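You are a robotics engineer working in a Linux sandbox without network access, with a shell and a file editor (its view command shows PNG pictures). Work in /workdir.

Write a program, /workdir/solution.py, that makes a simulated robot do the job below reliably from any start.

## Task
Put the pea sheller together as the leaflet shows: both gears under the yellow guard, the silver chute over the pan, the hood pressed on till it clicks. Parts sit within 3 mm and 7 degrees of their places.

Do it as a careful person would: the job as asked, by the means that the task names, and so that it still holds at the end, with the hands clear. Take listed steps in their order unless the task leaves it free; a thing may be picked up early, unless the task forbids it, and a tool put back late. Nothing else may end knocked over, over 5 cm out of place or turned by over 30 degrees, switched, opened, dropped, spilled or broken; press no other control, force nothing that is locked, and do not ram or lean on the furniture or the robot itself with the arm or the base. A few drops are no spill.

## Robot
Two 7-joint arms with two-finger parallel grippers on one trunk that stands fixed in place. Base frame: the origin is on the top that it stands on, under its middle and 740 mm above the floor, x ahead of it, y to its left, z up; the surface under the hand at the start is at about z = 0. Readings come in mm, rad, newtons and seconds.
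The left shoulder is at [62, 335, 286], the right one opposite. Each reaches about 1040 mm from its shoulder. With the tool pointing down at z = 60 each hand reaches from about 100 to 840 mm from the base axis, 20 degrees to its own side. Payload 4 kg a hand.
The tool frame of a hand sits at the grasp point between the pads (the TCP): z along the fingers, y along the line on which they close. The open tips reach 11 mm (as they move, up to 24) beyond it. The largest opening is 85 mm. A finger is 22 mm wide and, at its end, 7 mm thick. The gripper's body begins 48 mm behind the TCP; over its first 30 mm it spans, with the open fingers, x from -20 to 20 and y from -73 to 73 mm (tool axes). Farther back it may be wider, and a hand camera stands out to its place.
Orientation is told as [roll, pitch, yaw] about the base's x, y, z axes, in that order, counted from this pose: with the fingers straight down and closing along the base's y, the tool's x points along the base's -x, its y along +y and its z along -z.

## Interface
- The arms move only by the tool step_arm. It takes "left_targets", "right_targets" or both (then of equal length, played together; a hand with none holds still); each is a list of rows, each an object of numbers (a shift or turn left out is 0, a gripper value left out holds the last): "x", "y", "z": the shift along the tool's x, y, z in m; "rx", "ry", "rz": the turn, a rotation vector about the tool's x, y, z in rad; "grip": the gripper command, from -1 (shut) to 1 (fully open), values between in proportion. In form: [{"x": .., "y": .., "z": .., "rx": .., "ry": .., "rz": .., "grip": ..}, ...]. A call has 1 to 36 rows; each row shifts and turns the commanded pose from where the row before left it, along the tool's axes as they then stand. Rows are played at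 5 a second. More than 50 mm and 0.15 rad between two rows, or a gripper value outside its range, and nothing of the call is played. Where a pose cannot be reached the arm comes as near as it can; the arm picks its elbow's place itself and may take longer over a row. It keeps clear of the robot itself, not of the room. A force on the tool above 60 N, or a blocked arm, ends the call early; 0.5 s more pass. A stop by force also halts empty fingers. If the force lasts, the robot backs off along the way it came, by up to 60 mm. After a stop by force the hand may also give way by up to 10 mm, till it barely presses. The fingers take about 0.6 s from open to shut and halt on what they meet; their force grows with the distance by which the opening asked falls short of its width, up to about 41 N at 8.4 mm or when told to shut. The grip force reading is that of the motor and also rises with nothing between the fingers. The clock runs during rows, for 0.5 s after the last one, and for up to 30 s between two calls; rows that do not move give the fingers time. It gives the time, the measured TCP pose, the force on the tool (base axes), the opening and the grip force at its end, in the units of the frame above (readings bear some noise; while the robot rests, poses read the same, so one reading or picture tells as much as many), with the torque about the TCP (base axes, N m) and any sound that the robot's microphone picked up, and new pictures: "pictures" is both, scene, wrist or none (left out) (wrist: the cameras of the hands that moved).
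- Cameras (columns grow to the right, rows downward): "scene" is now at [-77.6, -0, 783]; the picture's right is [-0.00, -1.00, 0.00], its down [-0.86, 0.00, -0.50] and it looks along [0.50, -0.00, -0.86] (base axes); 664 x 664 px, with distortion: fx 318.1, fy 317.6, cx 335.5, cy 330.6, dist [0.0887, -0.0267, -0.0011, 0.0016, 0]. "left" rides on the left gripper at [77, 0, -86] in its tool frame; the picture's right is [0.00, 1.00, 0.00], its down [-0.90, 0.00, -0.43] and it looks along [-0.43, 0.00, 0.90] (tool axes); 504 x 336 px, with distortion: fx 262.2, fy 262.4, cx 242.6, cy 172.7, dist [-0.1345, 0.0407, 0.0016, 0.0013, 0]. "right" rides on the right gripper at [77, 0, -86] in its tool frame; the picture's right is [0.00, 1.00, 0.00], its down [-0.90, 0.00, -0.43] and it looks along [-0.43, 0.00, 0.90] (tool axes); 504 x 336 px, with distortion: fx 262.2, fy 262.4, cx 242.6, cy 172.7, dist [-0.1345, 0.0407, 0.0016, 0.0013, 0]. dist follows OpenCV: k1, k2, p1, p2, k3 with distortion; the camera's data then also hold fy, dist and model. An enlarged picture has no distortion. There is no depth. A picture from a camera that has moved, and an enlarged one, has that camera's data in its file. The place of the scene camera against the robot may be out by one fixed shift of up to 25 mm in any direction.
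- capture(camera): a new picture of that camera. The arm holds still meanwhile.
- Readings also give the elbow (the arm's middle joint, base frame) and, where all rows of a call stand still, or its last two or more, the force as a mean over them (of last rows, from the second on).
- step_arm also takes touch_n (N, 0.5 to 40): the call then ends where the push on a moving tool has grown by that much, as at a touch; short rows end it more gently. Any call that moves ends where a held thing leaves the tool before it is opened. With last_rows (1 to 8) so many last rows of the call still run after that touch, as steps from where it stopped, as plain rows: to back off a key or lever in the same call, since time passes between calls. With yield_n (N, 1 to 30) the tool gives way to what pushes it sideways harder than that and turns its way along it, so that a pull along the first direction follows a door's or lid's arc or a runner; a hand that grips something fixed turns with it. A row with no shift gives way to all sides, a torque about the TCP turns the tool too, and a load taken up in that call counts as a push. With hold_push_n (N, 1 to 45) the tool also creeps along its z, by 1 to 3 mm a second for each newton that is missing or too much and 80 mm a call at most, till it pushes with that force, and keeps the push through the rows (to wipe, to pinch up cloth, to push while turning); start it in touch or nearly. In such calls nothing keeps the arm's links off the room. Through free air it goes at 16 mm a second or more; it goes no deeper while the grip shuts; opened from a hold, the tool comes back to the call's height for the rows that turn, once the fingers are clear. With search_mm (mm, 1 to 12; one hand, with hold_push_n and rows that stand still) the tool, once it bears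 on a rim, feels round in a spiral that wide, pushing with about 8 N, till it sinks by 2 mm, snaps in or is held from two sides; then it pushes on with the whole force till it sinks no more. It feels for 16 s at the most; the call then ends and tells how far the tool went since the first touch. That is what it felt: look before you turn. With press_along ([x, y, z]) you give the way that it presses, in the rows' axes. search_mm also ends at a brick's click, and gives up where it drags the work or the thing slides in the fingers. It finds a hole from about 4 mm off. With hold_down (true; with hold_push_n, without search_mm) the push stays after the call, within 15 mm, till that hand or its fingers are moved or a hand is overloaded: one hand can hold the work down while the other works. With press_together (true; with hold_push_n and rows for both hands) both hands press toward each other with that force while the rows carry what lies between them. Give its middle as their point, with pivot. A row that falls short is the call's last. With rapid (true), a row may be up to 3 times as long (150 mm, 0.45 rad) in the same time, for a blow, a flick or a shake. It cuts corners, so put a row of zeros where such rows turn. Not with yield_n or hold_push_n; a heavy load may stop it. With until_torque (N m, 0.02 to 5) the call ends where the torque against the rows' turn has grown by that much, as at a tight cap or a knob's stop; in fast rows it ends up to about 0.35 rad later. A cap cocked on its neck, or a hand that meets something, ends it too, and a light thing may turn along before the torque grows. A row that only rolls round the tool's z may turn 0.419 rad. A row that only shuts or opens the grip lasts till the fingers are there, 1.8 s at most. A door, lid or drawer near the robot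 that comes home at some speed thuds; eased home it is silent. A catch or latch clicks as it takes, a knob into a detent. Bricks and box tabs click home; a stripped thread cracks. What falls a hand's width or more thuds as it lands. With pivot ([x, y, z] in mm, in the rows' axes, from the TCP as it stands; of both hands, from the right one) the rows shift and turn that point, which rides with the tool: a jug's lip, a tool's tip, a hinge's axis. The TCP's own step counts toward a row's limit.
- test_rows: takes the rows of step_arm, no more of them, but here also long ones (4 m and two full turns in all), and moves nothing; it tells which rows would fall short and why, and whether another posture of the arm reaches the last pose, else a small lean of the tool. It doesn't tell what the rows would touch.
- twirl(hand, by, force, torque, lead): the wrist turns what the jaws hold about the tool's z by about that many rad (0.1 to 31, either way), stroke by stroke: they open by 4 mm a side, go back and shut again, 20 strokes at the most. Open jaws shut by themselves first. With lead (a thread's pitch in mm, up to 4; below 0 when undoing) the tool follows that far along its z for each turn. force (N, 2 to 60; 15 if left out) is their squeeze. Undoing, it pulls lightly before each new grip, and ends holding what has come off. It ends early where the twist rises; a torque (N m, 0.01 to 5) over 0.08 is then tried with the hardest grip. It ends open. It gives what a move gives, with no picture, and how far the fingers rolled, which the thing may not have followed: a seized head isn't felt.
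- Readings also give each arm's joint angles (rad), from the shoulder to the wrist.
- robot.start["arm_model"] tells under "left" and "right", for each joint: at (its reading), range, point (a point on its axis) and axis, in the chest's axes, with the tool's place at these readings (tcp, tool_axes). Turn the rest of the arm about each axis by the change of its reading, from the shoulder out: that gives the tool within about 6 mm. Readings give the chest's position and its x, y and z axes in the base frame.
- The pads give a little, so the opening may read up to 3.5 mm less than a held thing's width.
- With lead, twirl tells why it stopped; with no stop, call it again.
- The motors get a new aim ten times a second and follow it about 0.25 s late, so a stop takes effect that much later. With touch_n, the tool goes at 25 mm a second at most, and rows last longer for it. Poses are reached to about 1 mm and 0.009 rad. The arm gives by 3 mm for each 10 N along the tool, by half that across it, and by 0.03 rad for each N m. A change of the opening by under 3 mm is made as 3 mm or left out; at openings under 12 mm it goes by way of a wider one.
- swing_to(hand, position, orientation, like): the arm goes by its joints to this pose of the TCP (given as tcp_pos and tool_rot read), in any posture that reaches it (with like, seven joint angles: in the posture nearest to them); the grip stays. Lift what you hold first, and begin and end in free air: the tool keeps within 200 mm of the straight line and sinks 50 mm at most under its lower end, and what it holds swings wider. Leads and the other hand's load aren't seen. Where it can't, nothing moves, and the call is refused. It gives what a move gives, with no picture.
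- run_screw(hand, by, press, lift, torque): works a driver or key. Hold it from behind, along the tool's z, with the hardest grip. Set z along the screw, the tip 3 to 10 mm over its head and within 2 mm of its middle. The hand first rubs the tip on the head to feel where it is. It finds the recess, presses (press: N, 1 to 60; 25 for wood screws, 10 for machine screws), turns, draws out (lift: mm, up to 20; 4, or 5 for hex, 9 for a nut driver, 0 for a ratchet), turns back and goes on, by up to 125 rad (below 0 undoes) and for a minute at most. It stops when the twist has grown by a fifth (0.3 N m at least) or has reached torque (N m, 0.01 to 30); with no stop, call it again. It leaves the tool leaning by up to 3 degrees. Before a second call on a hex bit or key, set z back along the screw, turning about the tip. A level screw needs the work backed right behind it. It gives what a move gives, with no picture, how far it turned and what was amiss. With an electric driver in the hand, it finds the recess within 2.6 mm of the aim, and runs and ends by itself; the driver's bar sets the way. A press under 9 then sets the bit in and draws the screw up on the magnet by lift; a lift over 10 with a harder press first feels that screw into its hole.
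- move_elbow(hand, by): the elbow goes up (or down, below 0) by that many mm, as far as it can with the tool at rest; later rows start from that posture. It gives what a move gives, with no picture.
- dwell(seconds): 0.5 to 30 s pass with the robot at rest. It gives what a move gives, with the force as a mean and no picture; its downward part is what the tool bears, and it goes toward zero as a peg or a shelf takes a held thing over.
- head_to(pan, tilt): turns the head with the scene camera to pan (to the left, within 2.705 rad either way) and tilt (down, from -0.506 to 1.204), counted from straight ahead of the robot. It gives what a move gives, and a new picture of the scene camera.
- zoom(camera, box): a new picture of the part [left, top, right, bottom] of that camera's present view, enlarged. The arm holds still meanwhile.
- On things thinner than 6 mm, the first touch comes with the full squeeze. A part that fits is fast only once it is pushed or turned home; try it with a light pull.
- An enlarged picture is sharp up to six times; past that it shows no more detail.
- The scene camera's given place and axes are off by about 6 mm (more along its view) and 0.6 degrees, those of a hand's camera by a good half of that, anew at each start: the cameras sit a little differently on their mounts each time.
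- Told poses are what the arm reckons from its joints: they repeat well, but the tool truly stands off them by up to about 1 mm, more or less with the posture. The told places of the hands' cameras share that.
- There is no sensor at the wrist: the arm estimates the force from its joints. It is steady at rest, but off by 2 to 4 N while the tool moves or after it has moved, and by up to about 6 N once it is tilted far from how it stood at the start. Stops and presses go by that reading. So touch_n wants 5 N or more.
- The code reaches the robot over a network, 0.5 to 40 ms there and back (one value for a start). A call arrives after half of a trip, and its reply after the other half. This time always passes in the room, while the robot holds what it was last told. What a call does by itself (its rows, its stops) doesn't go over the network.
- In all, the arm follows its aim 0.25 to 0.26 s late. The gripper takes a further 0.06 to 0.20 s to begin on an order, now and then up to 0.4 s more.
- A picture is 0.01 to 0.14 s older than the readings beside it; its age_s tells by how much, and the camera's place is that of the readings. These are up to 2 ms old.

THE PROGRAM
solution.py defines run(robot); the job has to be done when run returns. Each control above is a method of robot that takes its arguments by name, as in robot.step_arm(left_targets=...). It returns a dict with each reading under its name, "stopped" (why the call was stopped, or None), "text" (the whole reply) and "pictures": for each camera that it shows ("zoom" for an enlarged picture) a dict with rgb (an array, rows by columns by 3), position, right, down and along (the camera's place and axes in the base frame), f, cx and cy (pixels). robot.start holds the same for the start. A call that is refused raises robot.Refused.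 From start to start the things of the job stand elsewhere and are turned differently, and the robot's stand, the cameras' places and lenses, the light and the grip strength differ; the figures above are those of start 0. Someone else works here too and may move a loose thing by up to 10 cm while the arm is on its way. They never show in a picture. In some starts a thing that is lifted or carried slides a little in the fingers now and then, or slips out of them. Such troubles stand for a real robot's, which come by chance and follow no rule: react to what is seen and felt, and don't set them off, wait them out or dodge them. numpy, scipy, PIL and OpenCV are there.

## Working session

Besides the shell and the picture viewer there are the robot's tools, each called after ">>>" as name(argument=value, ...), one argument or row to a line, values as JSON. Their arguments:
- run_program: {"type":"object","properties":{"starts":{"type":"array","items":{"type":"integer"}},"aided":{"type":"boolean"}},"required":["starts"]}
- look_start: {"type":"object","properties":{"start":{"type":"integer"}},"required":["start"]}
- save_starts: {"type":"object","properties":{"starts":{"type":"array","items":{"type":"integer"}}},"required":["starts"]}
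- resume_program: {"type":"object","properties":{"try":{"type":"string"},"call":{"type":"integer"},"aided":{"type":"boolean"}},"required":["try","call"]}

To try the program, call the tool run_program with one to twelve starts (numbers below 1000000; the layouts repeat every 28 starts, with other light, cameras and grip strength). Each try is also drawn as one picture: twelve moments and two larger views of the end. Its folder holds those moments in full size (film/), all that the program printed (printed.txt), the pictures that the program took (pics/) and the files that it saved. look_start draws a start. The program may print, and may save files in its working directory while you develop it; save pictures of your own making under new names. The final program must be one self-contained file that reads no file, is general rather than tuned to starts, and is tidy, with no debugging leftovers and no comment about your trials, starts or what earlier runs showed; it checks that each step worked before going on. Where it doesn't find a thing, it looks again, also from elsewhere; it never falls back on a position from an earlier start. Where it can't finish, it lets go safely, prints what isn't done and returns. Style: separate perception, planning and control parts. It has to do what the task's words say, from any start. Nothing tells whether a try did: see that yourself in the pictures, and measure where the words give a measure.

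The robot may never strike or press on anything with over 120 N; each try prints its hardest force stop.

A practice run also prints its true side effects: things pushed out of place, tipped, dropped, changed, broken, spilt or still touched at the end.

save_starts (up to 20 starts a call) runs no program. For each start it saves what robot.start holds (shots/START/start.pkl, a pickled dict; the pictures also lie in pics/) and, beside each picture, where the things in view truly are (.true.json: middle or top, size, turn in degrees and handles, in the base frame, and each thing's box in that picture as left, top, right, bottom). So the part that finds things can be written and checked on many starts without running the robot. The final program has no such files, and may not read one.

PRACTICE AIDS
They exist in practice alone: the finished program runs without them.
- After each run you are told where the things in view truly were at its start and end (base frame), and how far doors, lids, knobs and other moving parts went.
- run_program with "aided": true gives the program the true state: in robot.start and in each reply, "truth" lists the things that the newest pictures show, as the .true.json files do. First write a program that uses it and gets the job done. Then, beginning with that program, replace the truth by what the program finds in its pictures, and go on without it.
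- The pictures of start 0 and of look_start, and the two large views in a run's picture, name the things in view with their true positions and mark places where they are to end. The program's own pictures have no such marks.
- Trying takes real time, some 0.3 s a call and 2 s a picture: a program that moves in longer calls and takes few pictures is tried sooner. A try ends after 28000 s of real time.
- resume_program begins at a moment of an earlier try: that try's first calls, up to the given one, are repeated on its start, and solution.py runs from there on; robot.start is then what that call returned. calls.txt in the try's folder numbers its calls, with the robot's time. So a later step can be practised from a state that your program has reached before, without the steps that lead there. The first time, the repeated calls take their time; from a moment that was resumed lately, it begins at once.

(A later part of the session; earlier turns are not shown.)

```bash
cd /workdir && cat src/00_head.py src/10_geometry.py src/20_kit.py
```

```text
"""Put the pea sheller together as its leaflet shows.

The file has five parts: geometry, the kit's drawings, perception, planning and control.
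Lengths are in mm, angles in rad, and poses are 4 x 4 matrices.
"""
import contextlib
import functools
import itertools
from dataclasses import dataclass, replace

import cv2
import numpy as np
from numpy.lib.stride_tricks import sliding_window_view
from scipy.optimize import least_squares
from scipy.spatial import ConvexHull
from scipy.spatial.transform import Rotation


# =============================================================================================
# Geometry
# =============================================================================================

X, Y, Z = np.eye(3)


def turn(rotvec):
    """Rotation matrix of a rotation vector."""
    return cv2.Rodrigues(np.array(rotvec, float))[0]


def rotvec_of(rotation):
    return Rotation.from_matrix(rotation[:3, :3]).as_rotvec()


def rotation_between(a, b):
    """The least rotation that takes the unit vector a to b."""
    axis = np.cross(a, b)
    if np.linalg.norm(axis) < 1e-6:
        axis = np.cross(a, Y if abs(a[1]) < .9 else Z)
    return turn(unit(axis) * np.arccos(np.clip(a @ b, -1, 1)))


def pose(position=(0, 0, 0), rotation=np.eye(3)):
    result = np.eye(4)
    result[:3, :3], result[:3, 3] = rotation, position
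    return result


def planar(x, y, yaw, z=0.0):
    return pose((x, y, z), turn(Z * yaw))


def nudge(six):
    """Pose from a shift and a rotation vector."""
    return pose(six[:3], turn(six[3:6]))


def inverse(a):
    return pose(-a[:3, :3].T @ a[:3, 3], a[:3, :3].T)


def apply(a, points):
    return np.asarray(points, float) @ a[:3, :3].T + a[:3, 3]


def shifted(a, shift):
    return pose(a[:3, 3] + shift, a[:3, :3])


def yaw_of(a):
    return np.arctan2(a[1, 0], a[0, 0])


def angle_between(a, b):
    return np.arccos(np.clip((np.sum(a[:3, :3] * b[:3, :3]) - 1) / 2, -1, 1))


def gap_between(a, b):
    return np.linalg.norm(a[:3, 3] - b[:3, 3])


def part_way(start, goal, share):
    """The pose that lies that share of the way from one pose to another."""
    rotation = start[:3, :3] @ turn(rotvec_of(inverse(start) @ goal) * share)
    return pose(start[:3, 3] + (goal - start)[:3, 3] * share, rotation)


def unit(v):
    return v / np.maximum(np.linalg.norm(v, axis=-1, keepdims=True), 1e-9)


def thinned(items, most):
    """Up to so many of the items, evenly spread."""
    return items if len(items) <= most else items[np.linspace(0, len(items) - 1, most).astype(int)]


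class Prism:
    """A convex outline drawn out from lo to hi along a coordinate axis."""

    def __init__(self, axis, outline, lo, hi, smooth=False, paint=None):
        outline = np.array(outline, float)
        n = len(outline)
        self.smooth, self.paint = smooth, paint
        self.verts = np.vstack([np.insert(outline, axis, end, axis=1) for end in sorted((lo, hi))])
        along = np.eye(3)[axis]
        sides = unit(np.cross(np.roll(self.verts[:n], -1, axis=0) - self.verts[:n], along))
        sides *= np.sign(np.sum(sides * (self.verts[:n] - self.verts.mean(0)), axis=1))[:, None]
        self.normals = np.vstack([sides, -along, along])
        self.offsets = np.max(self.verts @ self.normals.T, axis=0)
        self.edges = [edge for i in range(n) for edge in (
            (i, (i + 1) % n, i, n), (n + i, n + (i + 1) % n, i, n + 1), (i, n + i, (i - 1) % n, i))]
        self.centre = (self.verts.min(0) + self.verts.max(0)) / 2
        self.radius = np.linalg.norm(self.verts - self.centre, axis=1).max()

    def distance(self, points):
        """Lower bound of each point's distance from the prism; below zero inside it."""
        return np.max(points @ self.normals.T - self.offsets, axis=1)

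    def hides(self, points, eye, grow):
        """Which points the prism, grown by that much, hides from the eye; none if it is the eye's own housing."""
        hidden = np.zeros(len(points), bool)
        rays = points - eye
        nearest = np.clip(rays @ (self.centre - eye) / np.sum(rays * rays, axis=1), 0, 1)
        close = np.linalg.norm(eye + rays * nearest[:, None] - self.centre, axis=1) < self.radius + 2 * abs(grow)
        if close.any() and self.distance(eye[None]) > grow:
            rate = rays[close] @ self.normals.T
            rate[np.abs(rate) < 1e-9] = 1e-9
            crossing = (self.offsets + grow - self.normals @ eye) / rate
            enter = np.where(rate < 0, crossing, 0).max(axis=1)
            leave = np.where(rate > 0, crossing, 1).min(axis=1)
            hidden[close] = enter < leave
        return hidden


def box(x, y, z, paint=None):
    return Prism(2, [(x[0], y[0]), (x[1], y[0]), (x[1], y[1]), (x[0], y[1])], *z, paint=paint)


def rod(radius, lo, hi, at=(0, 0), axis=0, paint=None):
    angles = np.arange(32) * np.pi / 16
    outline = np.c_[np.cos(angles), np.sin(angles)] * radius + at
    return Prism(axis, outline, lo, hi, smooth=True, paint=paint)


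def flipped(outline, first=1, second=1):
    return np.array(outline, float) * (first, second)


class Shape:
    """A union of prisms, with sample points along its edges and over its faces.
    It has the colour 'paint' where its prisms have none of their own, and no telling colour within 'shade'.
    If it is 'filleted', its hollow edges don't show."""

    def __init__(self, prisms, step, paint=None, shade=None, filleted=False):
        self.prisms, self.step, self.paint, self.shade, self.filleted = prisms, step, paint, shade, filleted
        self.verts = np.vstack([p.verts for p in prisms])
        self.lo, self.hi = self.verts.min(0), self.verts.max(0)
        self.centre = (self.lo + self.hi) / 2
        self.radius = np.linalg.norm(self.verts - self.centre, axis=1).max()
        self._sample_edges(step)
        self._sample_faces(2 * step)

    def _sample_edges(self, step):
        rows, first = [], 0
        for prism in self.prisms:
            for a, b, left, right in prism.edges:
                count = max(1, int(round(np.linalg.norm(prism.verts[a] - prism.verts[b]) / step)))
                rows += [(first + a, first + b, (k + .5) / count, *prism.normals[left], *prism.normals[right])
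                         for k in range(count)]
            first += len(prism.verts)
        rows = np.array(rows)
        a, b = self.verts[rows[:, 0].astype(int)], self.verts[rows[:, 1].astype(int)]
        points, left, right = a + (b - a) * rows[:, 2:3], rows[:, 3:6], rows[:, 6:9]
        cosine = np.sum(left * right, axis=1, keepdims=True)
        bare = [self.distance(points + .12 * one - .12 * unit(other - one * cosine)) > 0
                for one, other in ((left, right), (right, left))]
        hollow = (self.distance(points + .12 * (left + right)) < 0) & (not self.filleted)
        covered = [self.distance(points + .12 * one + .12 * unit(other - one * cosine)) < 0
                   for one, other in ((left, right), (right, left))]
        real = (bare[0] & bare[1]) | (bare[0] & covered[0] & hollow) | (bare[1] & covered[1] & hollow)
        self.points, self.tangents = points[real], unit(b - a)[real]
        self.left, self.right = left[real], right[real]
        self.inner = ~(bare[0] & bare[1])[real]
        self.sharp = cosine[real, 0] < .9

    def _sample_faces(self, step):
        points, normals, paints = [], [], []
        for prism in self.prisms:
            lo, hi = prism.verts.min(0), prism.verts.max(0)
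            ticks = [np.linspace(a, b, 2 * max(1, round((b - a) / step)) + 1)[1::2] for a, b in zip(lo, hi)]
            for axis, sign in itertools.product(range(3), (-1, 1)):
                start = np.stack(np.meshgrid(*[[(lo, hi)[sign > 0][i] + sign] if i == axis else ticks[i]
                                               for i in range(3)]), axis=-1).reshape(-1, 3)
                facing = sign * prism.normals[:, axis]
                travel = np.where(facing > 1e-6, (start @ prism.normals.T - prism.offsets)
                                  / np.maximum(facing, 1e-6), -np.inf)
                hit = start - sign * np.eye(3)[axis] * travel.max(axis=1)[:, None]
                face = prism.normals[travel.argmax(axis=1)]
                keep = ((prism.distance(hit) < 1e-6) & (np.abs(face[:, axis]) > .7)
                        & (self.distance(hit + .1 * face) > 0))
                points.append(hit[keep])
                normals.append(face[keep])
                paints += [prism.paint or self.paint] * keep.sum()
        self.skin, self.skin_normals = np.vstack(points), np.vstack(normals)
        if self.shade:
            paints = ['shade' if dark else paint for dark, paint in zip(self.shade.distance(self.skin) < 0, paints)]
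        self.paints = {name: np.array([paint == name for paint in paints]) for name in dict.fromkeys(paints)}
        painted = self.skin[self.paints[self.paint]]
        self.middle = (painted.min(0) + painted.max(0)) / 2

    def distance(self, points):
        return np.min([prism.distance(points) for prism in self.prisms], axis=0)

    def hides(self, points, eye, grow=-.06):
        hidden = np.zeros(len(points), bool)
        for prism in self.prisms:
            hidden[~hidden] = prism.hides(points[~hidden], eye, grow)
        return hidden

    def edges_seen(self, eye, most):
        """Up to so many points on edges that show from the eye, and the edges' directions."""
        rays = eye - self.points
        left, right = np.sum(rays * self.left, axis=1), np.sum(rays * self.right, axis=1)
        border = (left * right < 0) & ~self.inner
        crease = self.sharp & np.where(self.inner, np.maximum(left, right) > 0, np.minimum(left, right) > 0)
        index = thinned(np.flatnonzero(border | crease), most)
        index = index[~self.hides(self.points[index], eye)]
        return self.points[index], self.tangents[index]

    def skin_seen(self, eye, most):
        """Up to so many points of each colour that show from the eye, and their colours."""
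        facing = np.sum(unit(eye - self.skin) * self.skin_normals, axis=1) > .2
        groups = [thinned(self.skin[facing & painted], most) for painted in self.paints.values()]
        points, paints = np.vstack(groups), np.repeat(list(self.paints), [len(group) for group in groups])
        shown = ~self.hides(points, eye)
        return points[shown], paints[shown]


@dataclass(eq=False)
class Body:
    """A shape at a pose; blur is how far its true outline may stand out."""
    shape: Shape
    pose: np.ndarray
    blur: float = .4

    @property
    def centre(self):
        return apply(self.pose, self.shape.centre)

    @property
    def bounds(self):
        """The lowest and the highest corner of a box round it."""
        half = np.abs(self.pose[:3, :3]) @ (self.shape.hi - self.shape.centre)
        return self.centre - half, self.centre + half

    def near(self, lo, hi):
        """Whether it may reach into the box between these corners."""
        least, most = self.bounds
        return (least < hi).all() and (most > lo).all()

    def hides(self, points, eye, grow):
        back = inverse(self.pose)
        return self.shape.hides(apply(back, points), apply(back, eye), grow)

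    def clearance(self, points, radii=0.0):
        """The least distance of these points, or balls, from the body."""
        local = apply(inverse(self.pose), points)
        rough = np.max(np.maximum(self.shape.lo - local, local - self.shape.hi), axis=1) - radii
        close = rough < 30
        if not close.any():
            return 30.0
        return np.min(self.shape.distance(local[close]) - np.broadcast_to(radii, len(points))[close])


# =============================================================================================
# The kit: drawings of the parts and of the hand, and the leaflet's steps
# =============================================================================================
# The frame's x runs from the gears to the crank and its y away from the pan; its origin is on
# the table between the cheeks. Each part is drawn as it sits in the frame.

SIDES = (-1, 1)
BOARD_TOP = 17.8
POST_TOP = 147.0
HALF_TURN = planar(0, 0, np.pi)


def rim(x, y, z, wall, chamfer, paint=None):
    """Four walls round the floor x by y, chamfered inside at the top."""
    def section(at, side):
        return [(at, z[0]), (at + side * wall, z[0]), (at + side * wall, z[1]),
                (at + side * chamfer, z[1]), (at, z[1] - 1.2 * chamfer)]
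    return ([Prism(1, section(at, side), y[0] - wall, y[1] + wall, paint=paint) for at, side in zip(x, SIDES)]
            + [Prism(0, section(at, side), x[0] - wall, x[1] + wall, paint=paint) for at, side in zip(y, SIDES)])


def draw_frame():
    prisms = [box((-114, 114), (-124.2, 73.8), (0, 17.3)),
              *rim((-29.3, 29.3), (-112.6, -23.9), (17.3, 24), 3.75, 1.1),
              box((-88.8, -52), (-27, 27), (63.7, 72), 'shade'),
              *rim((-84, -59.3), (-21.4, 21.4), (72, 80), 2.95, 1.25, 'shade')]
    post = [(11.1, 85.6), (21.9, 85.6), (21.9, 146.7), (13.5, 146.7), (11.1, 142.6)]
    pocket = [(29.1, 85.6), (37, 85.6), (37, 105.6), (31, 105.6), (29.1, 102.7)]
    stop = [(52, 79.4), (55.9, 79.4), (55.9, 101.5), (52.6, 101.5), (52, 100)]
    for s in SIDES:
        prisms.append(Prism(0, [(-46, 17.3), (46, 17.3), (37, 85.6), (-37, 85.6)], s * 40.1, s * 52, paint='shade'))
        for t in SIDES:
            prisms += [Prism(0, flipped(post, t), s * 40.1, s * 52, paint='shade'),
                       Prism(0, flipped(pocket, t), s * 40.1, s * 52, paint='shade'),
                       Prism(1, flipped(stop, s), t * 21.9, t * 35.9, paint='shade')]
    return Shape(prisms, 2.5, 'wood')


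def draw_block(paint, height, groove_above, groove_below):
    cheek = [(9.54, 0), (10.64, 1.26), (10.64, height - 1.26), (9.54, height)]
    cheek += [(5.98, height), (4.45, height - 1.63)] if groove_above else [(4.45, height)]
    cheek += [(4.45, 1.63), (5.98, 0)] if groove_below else [(4.45, 0)]
    flange = [(6.48, 1.93), (7.7, 0), (9.44, 0), (9.44, height), (7.7, height), (6.48, height - 1.93)]
    return Shape([box((-9.44, 9.44), (-4.45, 4.45), (4.46 * groove_below, height - 4.46 * groove_above))]
                 + [Prism(0, flipped(cheek, s), -9.44, 9.44) for s in SIDES]
                 + [Prism(1, flipped(flange, t), s * 9.54, s * 14.33) for s in SIDES for t in SIDES], 1, paint)


def draw_chute(paint, bar, floor, wall):
    return Shape([box((-51.4, 51.4), bar, (0, 17.6)), Prism(0, floor, -25.1, 25.1)]
                 + [Prism(0, wall, s * 25.1, s * 28) for s in SIDES], 2, paint)


def draw_roller(crank):
    prisms = [rod(12.9, -34, 34), rod(11.9, -76, -66.9, paint='silver'),
              rod(4, -66.9, 66.5 if crank else 59, paint='silver')]
    if crank:
        prisms += [box((66.5, 72.3), (-6, 6), (-59.2, 6.7), 'green'), rod(8.5, 73.6, 107.5, (0, -53.4), paint='shade')]
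    return Shape(prisms, 2, 'red')


def draw_pan():
    def octagon(x, y, cut):
        half = [(-x, y - cut), (cut - x, y), (x - cut, y), (x, y - cut)]
        return np.vstack([half, flipped(half, -1, -1)])
    outer, inner = octagon(28.5, 43.6, 3), octagon(26.85, 41.95, 2)
    walls = [Prism(2, [outer[k - 1], outer[k], inner[k], inner[k - 1]], 1, 33.9) for k in range(8)]
    return Shape([Prism(2, inner, 0, 1.6), *walls], 2, 'white', filleted=True)


def draw_guard():
    return Shape([box((-11.85, 11.85), (-20.85, 20.85), (72, 74.7)), box((-11.85, -9.15), (-20.85, 20.85), (0, 72))]
                 + [box((-9.15, 11.85), (s * 18.15, s * 20.85), (0, 72)) for s in SIDES],
                 1.5, 'yellow', shade=box((-10, 11), (-19, 19), (-1, 73)))


def draw_hood():
    skirt = [(23.55, 0), (26.1, 0), (26.1, 11), (22.2, 11), (22.2, 3)]
    tab = [(36, 1), (38.2, 1), (39.56, 4), (39.56, 11), (36, 11)]
    handle = [(-4.4, 15.45), (4.4, 15.45), (4.4, 29.3), (2.7, 31), (-2.7, 31), (-4.4, 29.3)]
    return Shape([box((-59, 59), (-26.2, 26.2), (11, 15.45)), Prism(0, handle, -20.25, 20.25)]
                 + [Prism(0, flipped(skirt, s), -57.2, 57.2) for s in SIDES]
                 + [Prism(1, flipped(tab, s), t * 15.2, t * 21.5) for s in SIDES for t in SIDES], 2, 'green')


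def draw_rest():
    return Shape([box((-60, 60), (-24, 24), (0, 8))]
                 + [box((s * 42, s * 50), (-12, 12), (8, 27)) for s in SIDES], 2.5, 'wood')


def draw_leaflet():
    return Shape([Prism(0, [(-96.5, 0), (54.5, 261.5), (56, 260.5), (-95, 0)], -210, 210),
                  box((-210, 210), (-95, 96.5), (0, 1.5)),
                  Prism(0, [(96.5, 1.5), (-20, 1.5), (-20, 128), (22, 201)], -70, 70)], 8, 'white')


@dataclass(eq=False)
class Pinch:
    """A way to hold a part between the pads. In each list the best choice comes first."""
    point: tuple            # the middle between the pads
    axis: np.ndarray        # the line on which they close
    width: float
    depths: tuple           # how far the tips may reach below the point
    slides: tuple = (0,)    # how far the pads may stand off it, either way
    skews: tuple = (0,)     # turns against the part, either way, that the closing jaws undo
    cost: float = 0.0
    radial: bool = False    # whether the tips point at the axis however the hand leans


@dataclass(eq=False)
class Kind:
    name: str
    shape: Shape
    count: int = 1
    pinches: tuple = ()
    twins: tuple = (np.eye(4),)     # turns that leave it looking the same
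    downs: tuple = ()               # the directions in its own axes that can point down, the usual one first
    squeeze: float = 9.0            # how much narrower than the part the jaws are set

    def __post_init__(self):
        self.downs = self.downs or self._stable_downs()

    def _stable_downs(self):
        hull, middle = ConvexHull(self.shape.verts), self.shape.skin.mean(0)
        downs = [-Z]
        for *normal, offset in hull.equations:
            normal = np.array(normal)
            if any(normal @ twin[:3, :3] @ down > .99 for down in downs for twin in self.twins):
                continue
            flat = rotation_between(normal, Z)[:2]
            foot = ConvexHull(self.shape.verts[np.abs(self.shape.verts @ normal + offset) < .2] @ flat.T)
            if np.max(foot.equations @ np.r_[flat @ middle, 1]) < -2:
                downs.append(normal)
        return tuple(downs)

    def resting(self, down, x, y, yaw, floor=0.0):
        """Its pose when it lies that side down with its middle over x, y."""
        rotation = turn(Z * yaw) @ rotation_between(down, -Z)
        middle = rotation @ self.shape.middle
        return pose((x - middle[0], y - middle[1], floor + np.max(self.shape.verts @ down)), rotation)

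    def rests(self):
        """Each different way for it to lie with its middle over the origin: that side down, at that pose."""
        rests = [(down, self.resting(down, 0, 0, 0) @ twin) for twin in self.twins for down in self.downs]
        return [(down, at) for k, (down, at) in enumerate(rests)
                if all(at[2, :3] @ other[2, :3] < .99 for _, other in rests[:k])]

    def tipping(self, rest, way):
        """The point about which it tips that way from a resting pose, and up to what angle it would fall back."""
        verts, middle = apply(rest, self.shape.verts), apply(rest, self.shape.skin.mean(0))
        foot = verts[verts[:, 2] < .2]
        sides = ConvexHull((foot - middle)[:, :2]).equations
        return foot[np.argmax(foot @ way)], np.arctan2(1, middle[2] * np.max(sides[:, :2] @ way[:2] / -sides[:, 2]))

    def readiness(self, down):
        """1 for a side down from which it can go into the frame as it lies, and less the more it has to be turned."""
        if self is CRANK:
            return 1.0
        rightable = any(abs(pinch.axis @ down) + abs(pinch.axis[2]) < .2 for pinch in self.pinches)
        return max(-twin[2, :3] @ down for twin in self.twins) - .5 * (bool(self.pinches) and not rightable)

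    def lies_ready(self, at):
        return self.readiness(self.down_of(at)[0]) > .99

    def down_of(self, at):
        """The nearest of its resting directions to a pose, and the twin of the pose that lies so."""
        return max(((down, at @ twin) for down in self.downs for twin in self.twins),
                   key=lambda pair: -pair[1][2, :3] @ pair[0])


@dataclass(eq=False)
class Thing(Body):
    kind: Kind = None


def block_kind(name, paint, height, groove_above, groove_below, depth):
    middle = (0, 0, height / 2)
    twins = [np.eye(4), HALF_TURN]
    if groove_above and groove_below:
        twins += [twin @ pose((0, 0, height), turn(X * np.pi)) for twin in twins]
    pinches = (Pinch(middle, X, 18.9, (depth, 7, 6.5 - height / 2), (0, 5, 11)),
               Pinch(middle, Y, 28.7, (7, 6.5 - height / 2), (0, 3.5, 8), cost=1.5))
    return Kind(name, draw_block(paint, height, groove_above, groove_below), 2, pinches, tuple(twins))


SKEWS = (0, .2, .4)
END_TO_END = Pinch((0, 0, 0), X, 68, (-5.5,), cost=2.5, radial=True)
QUARTER_ROLLS = tuple(pose(rotation=turn(X * k * np.pi / 2)) for k in range(4))

FRAME = Kind('frame', draw_frame(), downs=(-Z,))
LEAFLET = Kind('leaflet', draw_leaflet(), downs=(-Z,))
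REST = Kind('roller rest', draw_rest(), twins=(np.eye(4), HALF_TURN), downs=(-Z,))
PAN = Kind('pea pan', draw_pan(), 1,
           (Pinch((0, 0, 22), X, 57, (8, 1), (0, 15, 30)), Pinch((0, 0, 17), Z, 33.9, (-14,), (0, 25), cost=2),
            *(Pinch((0, 42.8 * s, 22), Y, 1.7, (4,), cost=3) for s in SIDES),
            *(Pinch((27.7 * s, 0, 22), X, 1.7, (4,), cost=3) for s in SIDES)),
           (np.eye(4), HALF_TURN), squeeze=5)
BRONZE = block_kind('bronze bearing', 'bronze', 14, True, False, 3.8)
NYLON = block_kind('nylon bearing', 'white', 27, True, True, -1.5)
PRESSURE = block_kind('pressure block', 'black', 19.9, False, True, .5)
CRANK = Kind('crank roller', draw_roller(True), 1,
             (Pinch((0, 0, 0), Z, 26, (8, 3), (0, 20), SKEWS[:2]), END_TO_END), downs=(unit(-Y - .082 * Z), unit(Y - .082 * Z)))
PLAIN = Kind('plain roller', draw_roller(False), 1,
             (Pinch((-8, 0, 0), Y, 26, (8, 3), (0, 16), SKEWS), END_TO_END), QUARTER_ROLLS, downs=(-Z,))
HULL = Kind('hull chute',
            draw_chute('red', (-31.45, -25.6), [(-31.45, 20.4), (-31.45, 17.6), (31.5, 0), (31.5, 3.2)],
                       [(-25.4, 0), (-25.4, 35.5), (31.5, 14.4), (31.5, 0)]),
            1, (Pinch((0, 0, 14), X, 56, (7, -5), (0, 12)),
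                *(Pinch((43 * s, -28.5, 9), Y, 5.9, (5,), cost=3) for s in SIDES)))
FEED = Kind('feed chute',
            draw_chute('silver', (25.25, 31.2), [(31.2, 20.7), (31.2, 17.6), (-31.5, 28.8), (-31.5, 31.7)],
                       [(25.2, 0), (25.2, 35.7), (-31.5, 45.6), (-31.5, 30.8), (-16.7, 0)]),
            1, (Pinch((0, 0, 23), X, 56, (7, -3), (0, 12)),
                *(Pinch((43 * s, 28.2, 9), Y, 5.9, (5,), cost=3) for s in SIDES)))
GUARD = Kind('gear guard', draw_guard(), 1,
             (Pinch((0, 0, 58), Y, 41.7, (7,), (0, 8)), Pinch((0, 0, 64), X, 23.7, (9,), (0, 10), cost=2)), squeeze=6)
HOOD = Kind('hood', draw_hood(), 1,
            (Pinch((0, 0, 23), Y, 10.1, (4.8,), (0, 10), SKEWS), Pinch((0, 0, 23), X, 44, (4.8,), cost=1.5),
             Pinch((0, 0, 8), Y, 52.4, (5,), (0, 35), cost=2.5),
             *(Pinch((35 * s, 22 * t, 7.7), Z, 15.45, (9,), cost=2.5) for s in SIDES for t in SIDES)),
            (np.eye(4), HALF_TURN), squeeze=12)
PARTS = (HOOD, CRANK, HULL, PLAIN, GUARD, BRONZE, PAN, FEED, NYLON, PRESSURE)


@dataclass(eq=False)
class Step:
    """One part to set into the frame, straight down."""
    kind: Kind
    seat: tuple             # where its origin ends, in the frame's axes
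    mouth: float            # the height of its origin when it is just clear of all that it passes
    drop: float = 0.0       # how far above its seat it is let go, where the fingers can't follow it down
    lean: float = .3        # how far from upright the hand may be that sets it
    turns: tuple = ()       # the ways round that it may sit, if they aren't its twins

    def __post_init__(self):
        self.turns = self.turns or self.kind.twins


STEPS = (
    Step(PAN, (0, -68.3, BOARD_TOP), 26, lean=1.),
    *(Step(BRONZE, (46 * s, 0, 86), POST_TOP) for s in SIDES),
    Step(CRANK, (0, 0, 99.5), POST_TOP + 4, turns=QUARTER_ROLLS[1::2]),
    *(Step(NYLON, (46 * s, 0, 100), POST_TOP) for s in SIDES),
    Step(PLAIN, (0, 0, 126.5), POST_TOP + 4),
    *(Step(PRESSURE, (46 * s, 0, 127), POST_TOP, drop=5) for s in SIDES),
    Step(HULL, (0, 54, 86), POST_TOP),
    Step(FEED, (0, -53.8, 86), POST_TOP),
    Step(GUARD, (-71.7, 0, 72), 140),
    Step(HOOD, (0, 0, 139.5), POST_TOP, lean=.6),
)


def tip_reach(width):
    """How far the fingertips reach past the TCP at an opening."""
    return min(24.0, np.sqrt(57.15 ** 2 - (width / 2 - 4.9) ** 2) - 32.04) if width > 10 else 24.0


@functools.cache
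def draw_hand(width):
    """The gripper with its camera, in the tool's axes, at an opening in whole mm."""
    tip, half = tip_reach(width), width / 2
    knuckle = 61 + width / 7
    prisms = [box((-20, 20), (-24, 24), (-60, -48)), box((-30, 30), (-42, 42), (-85, -60)),
              rod(46, -185, -85, axis=2), box((-57, -37), (-16, 16), (-122, -85)),
              box((40, 100), (-15, 15), (-120, -82)), box((35, 82), (-45, 45), (-178, -130))]
    finger = [(half, tip), (half + 6.5, tip), (half + 13, tip - 8), (half + 14, tip - 37), (half, tip - 37)]
    links = [(half + 3, tip - 37), (half + 24, tip - 37), (half + 30, tip - 45), (knuckle, -62), (knuckle, -76),
             (20, -76), (8, -55)]
    for s in SIDES:
        corners = flipped(links, s)
        prisms += [Prism(0, flipped(finger, s), -11, 11), Prism(0, corners[ConvexHull(corners).vertices], -20, 20)]
    return Shape(prisms, 5)


HEAD_POST = Shape([rod(52, 0, 45, axis=2), box((-38, 38), (-30, 30), (45, 92)), box((-95, 78), (-26, 26), (90, 114)),
                   Prism(1, [(-20, 112), (18, 112), (-108, 690), (-142, 690)], -18, 18)], 12)
```

```bash
cd /workdir && cat src/30_perception.py
```

```text
# =============================================================================================
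# Perception: finding the drawings in pictures
# =============================================================================================

SURE = .5       # the score from which a sighting counts
CLEAR = .63     # and from which there is no need to look for a better one


def ramp(value, zero, one):
    return np.clip((value - zero) / (one - zero), 0, 1)


def hues_of(rgb):
    """Logarithms of red against green, of blue against green and of the brightness. Glare cuts green off."""
    red, green, blue = np.moveaxis(rgb.astype(np.float32) + 4, -1, 0)
    return np.log(np.array([red / green, (blue / green) ** (1 + ramp(green, 250, 258)), (red + green + blue) / 3]))


def quartered(image):
    return cv2.resize(image, None, fx=1 / 4, fy=1 / 4, interpolation=cv2.INTER_AREA)


def grey(red, blue):
    return ramp(np.abs(red), .3, .18) * ramp(np.abs(blue + .04), .34, .22)


PAINTS = {
    'red': lambda red, blue, light: ramp(red, .2, .45) * ramp(red + blue, -.05, .2),
    'green': lambda red, blue, light: ramp(red, .06, -.06) * ramp(blue + .2 * red, .02, -.08),
    'yellow': lambda red, blue, light: ramp(blue, -.12, -.3) * ramp(np.abs(red - .33), .45, .3) * ramp(light, -1.5, -1),
    'bronze': lambda red, blue, light: ramp(blue + 1.3 * red, -.1, -.25) * ramp(red, -.1, 0) * ramp(light, -1.5, -1),
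    'wood': lambda red, blue, light: ramp(blue, -.1, -.22) * ramp(red, -.02, .08) * ramp(red, .7, .5),
    'white': lambda red, blue, light: grey(red, blue) * ramp(light, -1.1, -.6),
    'silver': lambda red, blue, light: grey(red, blue),
    'shade': lambda red, blue, light: np.ones_like(light),
    'black': lambda red, blue, light: grey(red, blue) * ramp(light, -.1, -.45),
}


class View:
    """A picture without distortion, the camera that took it, and the known bodies in it."""

    def __init__(self, rgb, f, middle, camera, hiders=(), light=None):
        self.rgb, self.f, self.middle, self.camera = rgb, f, np.array(middle, float), camera
        self.hiders = list(hiders)
        self.light = np.median(hues_of(rgb[::8, ::8])[2]) if light is None else light
        self._paints = {}

    @property
    def eye(self):
        return self.camera[:3, 3]

    def pixels(self, points):
        local = apply(inverse(self.camera), points)
        return local[..., :2] / np.maximum(local[..., 2:], 1) * self.f + self.middle

    def points_at(self, pixels, on, normal=Z):
        """Where the pixels' rays meet the plane through the point 'on'."""
        rays = np.insert((pixels - self.middle) / self.f, 2, 1, axis=-1) @ self.camera[:3, :3].T
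        return self.eye + rays * np.abs(((on - self.eye) @ normal) / (rays @ normal))[..., None]

    def grain(self, point):
        """Millimetres per pixel at a point."""
        return apply(inverse(self.camera), point)[2] / self.f

    def crop(self, point, radius, grain):
        """The view round a point, resampled to that many millimetres per pixel."""
        scale, half = self.grain(point) / grain, int(radius / grain)
        shift = half - self.pixels(point) * scale
        source = cv2.GaussianBlur(self.rgb, (0, 0), .45 / scale) if scale < .7 else self.rgb
        rgb = cv2.warpAffine(source, np.c_[np.eye(2) * scale, shift], (2 * half + 1,) * 2,
                             borderMode=cv2.BORDER_REPLICATE)
        return View(rgb, self.f * scale, self.middle * scale + shift, self.camera, self.hiders, self.light)

    def shows(self, points):
        """Which points lie in the picture with nothing before them."""
        pixels = self.pixels(points)
        shown = np.all((pixels > 2) & (pixels < np.array(self.rgb.shape[1::-1]) - 3), axis=1)
        return shown & in_sight(points, self.eye, self.hiders)

    def tones(self):
        return cv2.GaussianBlur((255 * (self.rgb / 255) ** .7).astype(np.float32), (0, 0), .8)

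    def hues(self):
        return hues_of(cv2.GaussianBlur(self.rgb, (0, 0), 1))

    def paint(self, name):
        """How well each pixel goes with a colour."""
        if name not in self._paints:
            self._paints[name] = PAINTS[name](self.hues[0], self.hues[1], self.hues[2] - self.light)
        return self._paints[name]

    def slopes(self):
        return [cv2.Sobel(self.tones, cv2.CV_32F, *order) / 8 for order in ((1, 0), (0, 1))]

    def texture(self):
        """The products xx, yy and xy of the sharp edges' unit normals, at a quarter of the size."""
        right, down = self.slopes
        products = np.stack([np.sum(a * b, axis=2) for a, b in ((right, right), (down, down), (right, down))], axis=2)
        power = products[..., :1] + products[..., 1:2] + 1e-6
        return quartered(products / power * ramp(np.sqrt(power), 5, 14))

    def strokes(self):
        """For eight directions, how surely an edge that faces that way runs through or near each pixel."""
        right, down = self.slopes
        maps = []
        for angle in np.arange(8) * np.pi / 8:
            c, s = np.float32(np.cos(angle)), np.float32(np.sin(angle))
            across, along = np.linalg.norm(c * right + s * down, axis=2), np.linalg.norm(c * down - s * right, axis=2)
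            line = np.zeros((3, 3), np.uint8)
            line[1 + round(s), 1 + round(c)] = line[1 - round(s), 1 - round(c)] = 1
            ridge = ramp(across - along, 1, 6) * (across >= cv2.dilate(across, line))
            maps.append(np.maximum.reduce([weight * cv2.dilate(ridge, np.ones((size, size), np.uint8))
                                           for size, weight in ((1, 1), (3, .75), (5, .25))]))
        return np.array(maps)


def in_sight(points, eye, bodies):
    """Which points none of the bodies hides from the eye."""
    shown = np.ones(len(points), bool)
    rays = points - eye
    for body in bodies:
        nearest = np.clip(rays @ (body.centre - eye) / np.sum(rays * rays, axis=1), 0, 1)
        test = shown & (np.linalg.norm(eye + rays * nearest[:, None] - body.centre, axis=1) < body.shape.radius)
        if test.any():
            shown[test] = ~body.hides(points[test], eye, body.blur)
    return shown


def outline(view, shape, at, most):
    """The edge points of a shape that a view shows, their pixels, the directions across the edges there,
    and what share they are of all that face the camera."""
    points, tangents = shape.edges_seen(apply(inverse(at), view.eye), most)
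    shown = view.shows(apply(at, points))
    pixels = view.pixels(apply(at, points[shown]))
    along = unit(view.pixels(apply(at, points[shown] + .5 * tangents[shown])) - pixels)
    return points[shown], pixels, along[:, ::-1] * (-1, 1), shown.sum() / max(len(shown), 1)


def painted(view, shape, at, most):
    """For each colour of a shape, the pixels at which a view should show it."""
    points, paints = shape.skin_seen(apply(inverse(at), view.eye), most)
    points = apply(at, points)
    shown = view.shows(points)
    pixels = np.round(view.pixels(points)).astype(int)
    groups = {name: pixels[shown & (paints == name)] for name in shape.paints}
    return {name: group for name, group in groups.items() if len(group) > 3}


def nearest_edges(view, pixels, across, reach):
    """How far across each pixel the best edge within reach lies, and how clear it is."""
    steps = np.arange(-reach - 2, reach + 3)
    lines = pixels[:, None] + across[:, None] * steps[:, None]
    profile = 0
    for side in range(-2, 3):
        at = (lines + side * across[:, None, ::-1] * (1, -1)).astype(np.float32)
        profile += cv2.remap(view.tones, at[..., 0], at[..., 1], cv2.INTER_LINEAR, borderMode=cv2.BORDER_REPLICATE) / 5
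    slope = np.linalg.norm(profile[:, 2:] - profile[:, :-2], axis=2) / 2
    middle = slope[:, 1:-1]
    peaks = (middle >= slope[:, :-2]) & (middle > slope[:, 2:]) & (middle > 2)
    merit = peaks * np.sqrt(middle) * np.exp(-.5 * (steps[2:-2] / (.6 * reach)) ** 2)
    rows, best = np.arange(len(pixels)), merit.argmax(axis=1)
    before, peak, after = (slope[rows, best + k] for k in range(3))
    offsets = steps[2:-2][best] + .5 * (before - after) / np.minimum(before - 2 * peak + after, -1e-6)
    found = merit[rows, best] > 0
    return np.where(found, offsets, 0), found * np.minimum(peak / 8, 1)


def adjust(shape, views, placing, spread, reaches, start=0):
    """The unknowns x that best lay the shape, at the pose placing(x, view), onto the edges in all views.
    The unknowns are expected near zero, within their spread."""
    spread = np.array(spread, float)
    x = np.zeros(len(spread)) + start
    for reach in reaches:
        matches, weights, scales = [], [], []
        for view in views:
            at = placing(x, view)
            points, pixels, across, _ = outline(view, shape, at, 900)
            if len(points):
                span = max(2, int(reach / view.grain(apply(at, shape.middle))))
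                offsets, clearness = nearest_edges(view, pixels, across, span)
                matches.append((view, points, pixels + across * offsets[:, None], across))
                weights.append(clearness)
                scales.append(np.full(len(points), .4 * span))
        if not matches:
            break

        def misses(trial):
            return np.concatenate([np.sum((view.pixels(apply(placing(trial, view), points)) - targets) * across, axis=1)
                                   for view, points, targets, across in matches])
        miss, weights, scales = misses(x), np.concatenate(weights), np.concatenate(scales)
        slopes = np.array([(misses(x + probe / 1000) - miss) * 1000 for probe in np.diag(spread)]).T
        step = np.zeros(len(x))
        for _ in range(6):
            trusted = slopes.T * weights / (1 + ((miss + slopes @ step) / scales) ** 2) ** 2 / 2
            step = np.linalg.solve(trusted @ slopes + np.eye(len(x)), -trusted @ miss - x / spread)
        x = x + step * spread
    return x


@dataclass(eq=False)
class Sighting:
    pose: np.ndarray
    score: float = 0.0
    shown: float = 0.0      # the share of its outline that nothing hides
    colours: int = 0        # how many of its colours could be checked


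def score_of(seen):
    return seen.score


def judge(view, shape, at):
    """How well a shape at a pose accounts for what the view shows there."""
    _, pixels, across, shown = outline(view, shape, at, 600)
    spots = painted(view, shape, at, 80)
    colours = [view.paint(name)[spots[name][:, 1], spots[name][:, 0]].mean() for name in spots]
    if len(pixels) < 12 or not colours:
        return Sighting(at)
    slack = np.hypot(.7, .35 / view.grain(apply(at, shape.middle)))
    offsets, clearness = nearest_edges(view, pixels, across, int(2 * slack + 1))
    edges = np.mean(ramp(clearness, .1, .6) * np.exp(-.5 * (offsets / slack) ** 2))
    return Sighting(at, edges * ramp(min(colours), 0, .65) * ramp(shown, .05, .3), shown, len(set(spots) - {'shade'}))


def refine(view, shape, guess, spread, reach, axes=np.eye(3)):
    """Fit a shape that is near a guess; spread bounds the shifts and turns of its middle in the given axes."""
    pivot = pose(apply(guess, shape.middle), axes)
    rest = inverse(pivot) @ guess
    finest = np.clip(2.5 * view.grain(pivot[:3, 3]), .5, reach)
    x = adjust(shape, [view], lambda x, _: pivot @ nudge(x) @ rest, spread, np.geomspace(reach, finest, 6))
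    return judge(view, shape, pivot @ nudge(x) @ rest)


def polished(view, shape, seen, spread, axes):
    """A middling sighting, or a better one next to it: the two edges of a thin wall are easily mistaken."""
    for _ in range(2):
        if not .4 < seen.score < .85:
            break
        hops = np.array(list(itertools.product((-1, 0, 1), repeat=2))) * np.minimum(spread[:2], 1.6) @ axes.T[:2]
        better = max((refine(view, shape, shifted(seen.pose, hop), spread, 1.2, axes) for hop in hops), key=score_of)
        if better.score < seen.score + .04:
            break
        seen = better
    return seen


def coarse_grain(shape):
    return max(.75, shape.radius / 40)


def turn_steps(shape, span):
    """Angles up to span either way, close enough together for a search."""
    count = int(np.ceil(span * shape.radius / (2.8 * coarse_grain(shape))))
    return np.arange(-count, count + 1) * span / max(count, 1)


def locate(view, shape, guesses, reach, spread, axes=np.eye(3)):
    """The best sighting of a shape within reach (across and down the picture) of any of the guesses, which
    share about one middle. They are slid in the plane of the first two axes; the best few are then fitted."""
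    middle, grain = apply(guesses[0], shape.middle), coarse_grain(shape)
    size = np.linalg.norm(shape.verts - shape.middle, axis=1).max()
    patch = view.crop(middle, 1.3 * size + np.max(reach) + 6 * grain, grain)
    span = (np.ones(2) * reach / grain).astype(int)

    def slide(maps, pixels, *first):
        windows = sliding_window_view(maps, 2 * span[::-1] + 1, axis=(-2, -1))
        column, row = np.clip(np.round(pixels).astype(int) - span, 0, len(patch.rgb) - 2 * span - 1).T
        return windows[(*first, row, column)].sum(axis=0) / (len(pixels) + 4)
    ranked = []
    for guess in guesses:
        _, pixels, across, _ = outline(patch, shape, guess, 260)
        colours = [slide(patch.paint(name), spots) for name, spots in painted(patch, shape, guess, 40).items()]
        if len(pixels) > 10 and colours:
            facing = np.round(np.arctan2(across[:, 1], across[:, 0]) * 8 / np.pi).astype(int) % 8
            merit = slide(patch.strokes, pixels, facing) * (.3 + np.mean(colours, axis=0))
            shift = np.array(np.unravel_index(merit.argmax(), merit.shape)[::-1]) - span
            start = apply(guess, shape.middle)
            moved = patch.points_at(patch.pixels(start) + shift, start, axes[:, 2]) - start
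            ranked.append((merit.max(), shifted(guess, moved)))
    ranked.sort(key=lambda entry: -entry[0])
    best, tried = Sighting(guesses[0]), []
    for merit, guess in ranked:
        if len(tried) == 4 or merit < max(.3, .82 * ranked[0][0]):
            break
        if all(angle_between(guess, other) > .2 or gap_between(guess, other) > 3 * grain for other in tried):
            tried.append(guess)
            best = max(best, refine(view, shape, guess, spread, 2.8 * grain, axes), key=score_of)
    return polished(view, shape, best, spread, axes) if view.grain(middle) < .6 else best


def lying_spread(kind):
    """How far a thing may be off its resting pose: rollers may lean on something, and the frame is first seen
    by a camera whose height is still in doubt."""
    if kind is FRAME:
        return 15, 15, 15, .0003, .0003, .2
    return (10, 10, 4, .06, .06, .2) if kind in (PLAIN, CRANK) else (10, 10, .5, .005, .005, .2)


def grounded(view, kind, seen):
    """A sighting, slid along the line of sight onto the table or the board if it all but rests there."""
    down, twin = kind.down_of(seen.pose)
    middle = apply(seen.pose, kind.shape.middle)
    level = turned_about(seen.pose, middle, rotvec_of(rotation_between(twin[:3, :3] @ down, -Z)))
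    lift = min(np.array([0, BOARD_TOP]) - apply(level, kind.shape.verts)[:, 2].min(), key=abs)
    if kind is FRAME or abs(lift) > 5 or angle_between(level, seen.pose) > .09:
        return seen
    ray = middle - view.eye
    level = shifted(level, ray * lift / ray[2])
    return replace(seen, pose=level) if judge(view, kind.shape, level).score > seen.score - .2 else seen


def likelihood(kind, seen):
    """What speaks for a sighting against others: a good fit, of much of a big thing, that lies in a usual way."""
    fullness = .15 * seen.colours + .3 * seen.shown + .2 * np.log(kind.shape.radius / 40)
    return seen.score * (.6 + fullness) - .14 * (not kind.lies_ready(seen.pose))


def likeliest(view, kind, sightings):
    return grounded(view, kind, max(sightings, key=functools.partial(likelihood, kind)))


def locate_lying(view, kind, point, reach, downs, floor):
    """Look for a kind of thing near a point, lying any way round with one of these sides down."""
    sightings = []
    for _, group in itertools.groupby(downs, lambda down: tuple(down) if kind.readiness(down) > .99 else None):
        guesses = []
        for down in group:
            alike = sum(down @ twin[:3, :3] @ down > .99 for twin in kind.twins)
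            middle = view.points_at(view.pixels(point), apply(kind.resting(down, 0, 0, 0, floor), kind.shape.middle))
            guesses += [kind.resting(down, *middle[:2], yaw, floor)
                        for yaw in turn_steps(kind.shape, np.pi / alike)[1:]]
        sightings.append(locate(view, kind.shape, guesses, reach, lying_spread(kind)))
    return likeliest(view, kind, sightings)


def blobs(view, kind, floor, allowed, most):
    """Points over a floor where the view shows unexplained corners in a kind's colour, the likeliest first."""
    shape = kind.shape
    height = apply(kind.resting(kind.downs[0], 0, 0, 0, floor), shape.middle)
    grain = view.grain(view.points_at(np.array(view.rgb.shape[1::-1]) / 2, height))
    size = min(shape.step * np.sqrt(shape.paints[shape.paint].sum()), 1.2 * shape.radius) / grain / 4
    colour, texture = quartered(view.paint(shape.paint)), view.texture
    rows, columns = np.nonzero(cv2.dilate(texture.sum(axis=2), np.ones((9, 9), np.uint8)) > .05)
    points = view.points_at(np.c_[columns, rows] * 4 + 1.5, Z * (floor + 3))
    free = np.zeros_like(colour)
    free[rows, columns] = allowed(points) & in_sight(points, view.eye, view.hiders)
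    xx, yy, xy = np.moveaxis(cv2.GaussianBlur(texture * free[..., None], (0, 0), size / 2), -1, 0)
    corners = np.maximum(xx + yy - np.hypot(xx - yy, 2 * xy), 0)
    likely = np.sqrt(corners * size) * cv2.GaussianBlur(colour * free, (0, 0), size / 2.5)
    peaks = (likely >= cv2.dilate(likely, np.ones((int(size) | 3,) * 2, np.uint8))) & (likely > .12)
    rows, columns = np.nonzero(peaks)
    order = np.argsort(-likely[rows, columns])[:most]
    return view.points_at(np.c_[columns, rows][order] * 4 + 1.5, height)


def overlap(view, *pair):
    """Whether two bodies would take up much the same place in a view."""
    return any(other.hides(2 * apply(one.pose, thinned(one.shape.skin, 150)) - view.eye, view.eye, 2).mean() > .5
               for one, other in (pair, pair[::-1]))


def discover(view, wanted, allowed, floor=0.0, anyhow=False, claims=()):
    """The wanted things that a view shows, up to so many of each kind, lying as they usually do or 'anyhow'.
    Where several kinds fit one thing the fullest fit has it; 'claims' are earlier sightings that compete for it."""
    wanted, claims, hiders, tried, found = dict(wanted), list(claims), view.hiders, [], []

    def scan(kind):
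        downs = [down for down in kind.downs if anyhow or kind.readiness(down) > .99]
        for point in blobs(view, kind, floor, functools.partial(allowed, kind), wanted[kind] + 5):
            if sum(other is kind and seen.score > CLEAR and seen.shown > .75 for other, seen in claims) >= wanted[kind]:
                return
            if all(other is not kind or np.linalg.norm(point - spot) > 6 for other, spot in tried):
                tried.append((kind, point))
                claims.append((kind, locate_lying(view, kind, point, 7 + .45 * kind.shape.radius, downs, floor)))

    for least in (CLEAR, CLEAR, SURE, SURE):
        for kind in wanted:
            if wanted[kind] > sum(other is kind and seen.score > least for other, seen in claims):
                scan(kind)
        for kind, seen in sorted(claims, key=lambda claim: -likelihood(*claim)):
            thing = Thing(kind.shape, seen.pose, 3, kind)
            if wanted[kind] > 0 and seen.score + .05 * seen.colours > least + .05:
                claims.remove((kind, seen))
                if not any(overlap(view, thing, other) for other in found):
                    wanted[kind] -= 1
                    found.append(thing)
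        view.hiders = hiders + found
    return found


def discover_leaflet(view, allowed):
    """The leaflet's pose, or None. Its sheet is found as a patch of printed paper, and then fitted by its border."""
    blank = cv2.morphologyEx(cv2.blur(view.rgb, (3, 3)), cv2.MORPH_CLOSE, np.ones((35, 35), np.uint8))
    red, blue, light = hues_of(quartered(blank))
    ink = cv2.GaussianBlur(ramp(light - hues_of(quartered(view.rgb))[2], .05, .15), (0, 0), 4)
    bright = ramp(light - np.percentile(light, 99), -.4, -.2) * ramp(light - view.light, .1, .3)
    paper = np.pad(grey(red, blue) * bright * ramp(ink, .03, .15), 1)
    corners = LEAFLET.shape.prisms[0].verts[[0, 1, 4]]
    across, up = (grid.reshape(-1, 1) for grid in np.meshgrid(*[np.linspace(-.06, 1.06, 10)] * 2))
    sheet = corners[0] + across * (corners[2] - corners[0]) + up * (corners[1] - corners[0])
    inside = ((np.abs(across - .5) < .5) & (np.abs(up - .5) < .5))[:, 0]
    weights = np.where(inside, 1 / inside.sum(), -1 / (~inside).sum())

    def paper_at(points):
        column, row = np.moveaxis(np.clip(view.pixels(points) / 4 + 1, 0, np.array(paper.shape[::-1]) - 1), -1, 0)
        return paper[row.astype(int), column.astype(int)]
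    spots = np.stack(np.meshgrid(np.arange(0, 1100, 15.), np.arange(-800, 800, 15.), 0.), axis=-1).reshape(-1, 3)
    spots = spots[allowed(spots) & (paper_at(spots + Z * sheet[:, 2].mean()) > .3)]
    if not len(spots):
        return None
    yaws = np.arange(90) * np.pi / 45
    merits = np.array([paper_at(spots[:, None] + apply(planar(0, 0, yaw), sheet)) @ weights for yaw in yaws])
    if merits.max() < .6:
        return None
    yaw, spot = np.unravel_index(merits.argmax(), merits.shape)
    blank = View(blank, view.f, view.middle, view.camera, view.hiders, view.light)
    return refine(blank, LEAFLET.shape, planar(*spots[spot, :2], yaws[yaw]), (15, 15, .1, 3e-4, 3e-4, .05), 14).pose


def lookalikes(kind, at):
    """The pose, and those that a poor view may have taken for it."""
    if kind is GUARD:
        return [at, at @ pose(kind.shape.centre) @ HALF_TURN @ pose(-kind.shape.centre)]
    if kind is CRANK:
        return [at, at @ pose(rotation=turn(X * (np.pi + np.sign(at[2, 1]) * .164)))]
    return [at]


def turned_about(at, point, rotvec):
    return pose(point, turn(rotvec)) @ pose(-point) @ at


def locate_near(view, kind, at, reach):
    """Look for a lying thing that was last seen at a pose."""
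    middle = apply(at, kind.shape.middle)
    guesses = [[turned_about(alike, middle, Z * yaw) for yaw in turn_steps(kind.shape, .3)]
               for alike in lookalikes(kind, at)]
    return likeliest(view, kind, [locate(view, kind.shape, group, reach, lying_spread(kind)) for group in guesses])


def locate_held(view, kind, tool, grip):
    """Look for a part between the pads, where it may have slid or swung since it was at 'grip' in the tool's axes."""
    axes, pads = tool[:3, :3], apply(tool, 16 * Z)
    alikes = lookalikes(kind, tool @ grip) if kind is GUARD else [tool @ grip]

    def within(swing, slides):
        guesses = [shifted(turned_about(alike, pads, axes[:, 1] * angle), axes[:, 2] * slide)
                   for alike in alikes for angle in turn_steps(kind.shape, swing) for slide in slides]
        return locate(view, kind.shape, guesses, (1.5, 4 + 14 * swing), (3, .4, 3, .015, .1, .015), axes)
    still = refine(view, kind.shape, tool @ grip, (3, .4, 3, .015, .03, .015), 2, axes)
    near, far = within(.07, (0, 2)), within(.45, (0, -3, 3, 6, 9))
    return max(near, far, still, key=lambda seen: seen.score - .02 * (seen is not near)
               - .3 * min(angle_between(seen.pose, alike) for alike in alikes))


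def locate_seated(view, kind, seat):
    """Look for a part at its seat or, if it isn't plainly there, caught above it. A crank may still be swinging."""
    shape = PLAIN.shape if kind is CRANK else kind.shape
    spread = (1, 1, 1, .02, .02, .02)
    home = refine(view, shape, seat, spread, 2)
    caught = locate(view, shape, [shifted(seat, Z * height) for height in range(4, 65, 4)], 3, spread)
    return caught if caught.score > home.score + .15 else home


def locate_knocked(view, kind, seat):
    """Look for a part at its seat or, if it isn't plainly there, riding up on the seat's rim."""
    home, middle = refine(view, kind.shape, seat, (1, 1, 1, .02, .02, .02), 2), apply(seat, kind.shape.middle)
    tilts = itertools.product((-.2, -.1, 0, .1, .2), repeat=3)
    guesses = [shifted(turned_about(seat, middle, tilt), 4 * Z) for tilt in tilts]
    knocked = locate(view, kind.shape, guesses, 15, (5, 5, 4, .1, .1, .1))
    return knocked if knocked.score > home.score + .08 else home


def calibrate(views, frame, spread):
    """The frame's pose, and the hand camera's error on its mount, from that camera's views of the frame."""
    spread, corners = np.r_[spread, 3.5, 3.5, 3.5, .008, .008, .008], thinned(FRAME.shape.verts, 20)
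    rough = [(view, locate_near(view, FRAME, frame, 18)) for view in views]

    def placing(x, view):
        return view.camera @ inverse(nudge(x[6:])) @ inverse(view.camera) @ frame @ nudge(x[:6])

    def misses(x):
        gaps = [view.pixels(apply(placing(x, view), corners)) - view.pixels(apply(seen.pose, corners))
                for view, seen in rough if seen.score > SURE]
        return np.r_[np.ravel(gaps) / 3, x / spread]
    start = least_squares(misses, np.zeros(12), x_scale=spread).x
    x = adjust(FRAME.shape, views, placing, spread, (3, 2.5, 2, 1.5, 1, 1, .7), start)
    score = np.mean([judge(view, FRAME.shape, placing(x, view)).score for view in views])
    return frame @ nudge(x[:6]), nudge(x[6:]), score


def stitched(tiles):
    """One view from enlarged pictures that a camera took from one place."""
    f = max(tile.f for tile in tiles)
    corners = [(np.array([(0, 0), tile.rgb.shape[1::-1]]) - tile.middle) * f / tile.f for tile in tiles]
    lo, hi = np.min(corners, axis=(0, 1)), np.max(corners, axis=(0, 1))
    rgb = np.zeros((*(hi - lo).astype(int)[::-1], 3), np.uint8)
    for tile in tiles:
        scale = f / tile.f
        cv2.warpAffine(tile.rgb, np.c_[np.eye(2) * scale, -lo - scale * tile.middle], rgb.shape[1::-1], rgb,
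                       cv2.INTER_CUBIC, cv2.BORDER_TRANSPARENT)
    return View(rgb, f, -lo, tiles[0].camera, tiles[0].hiders)
```

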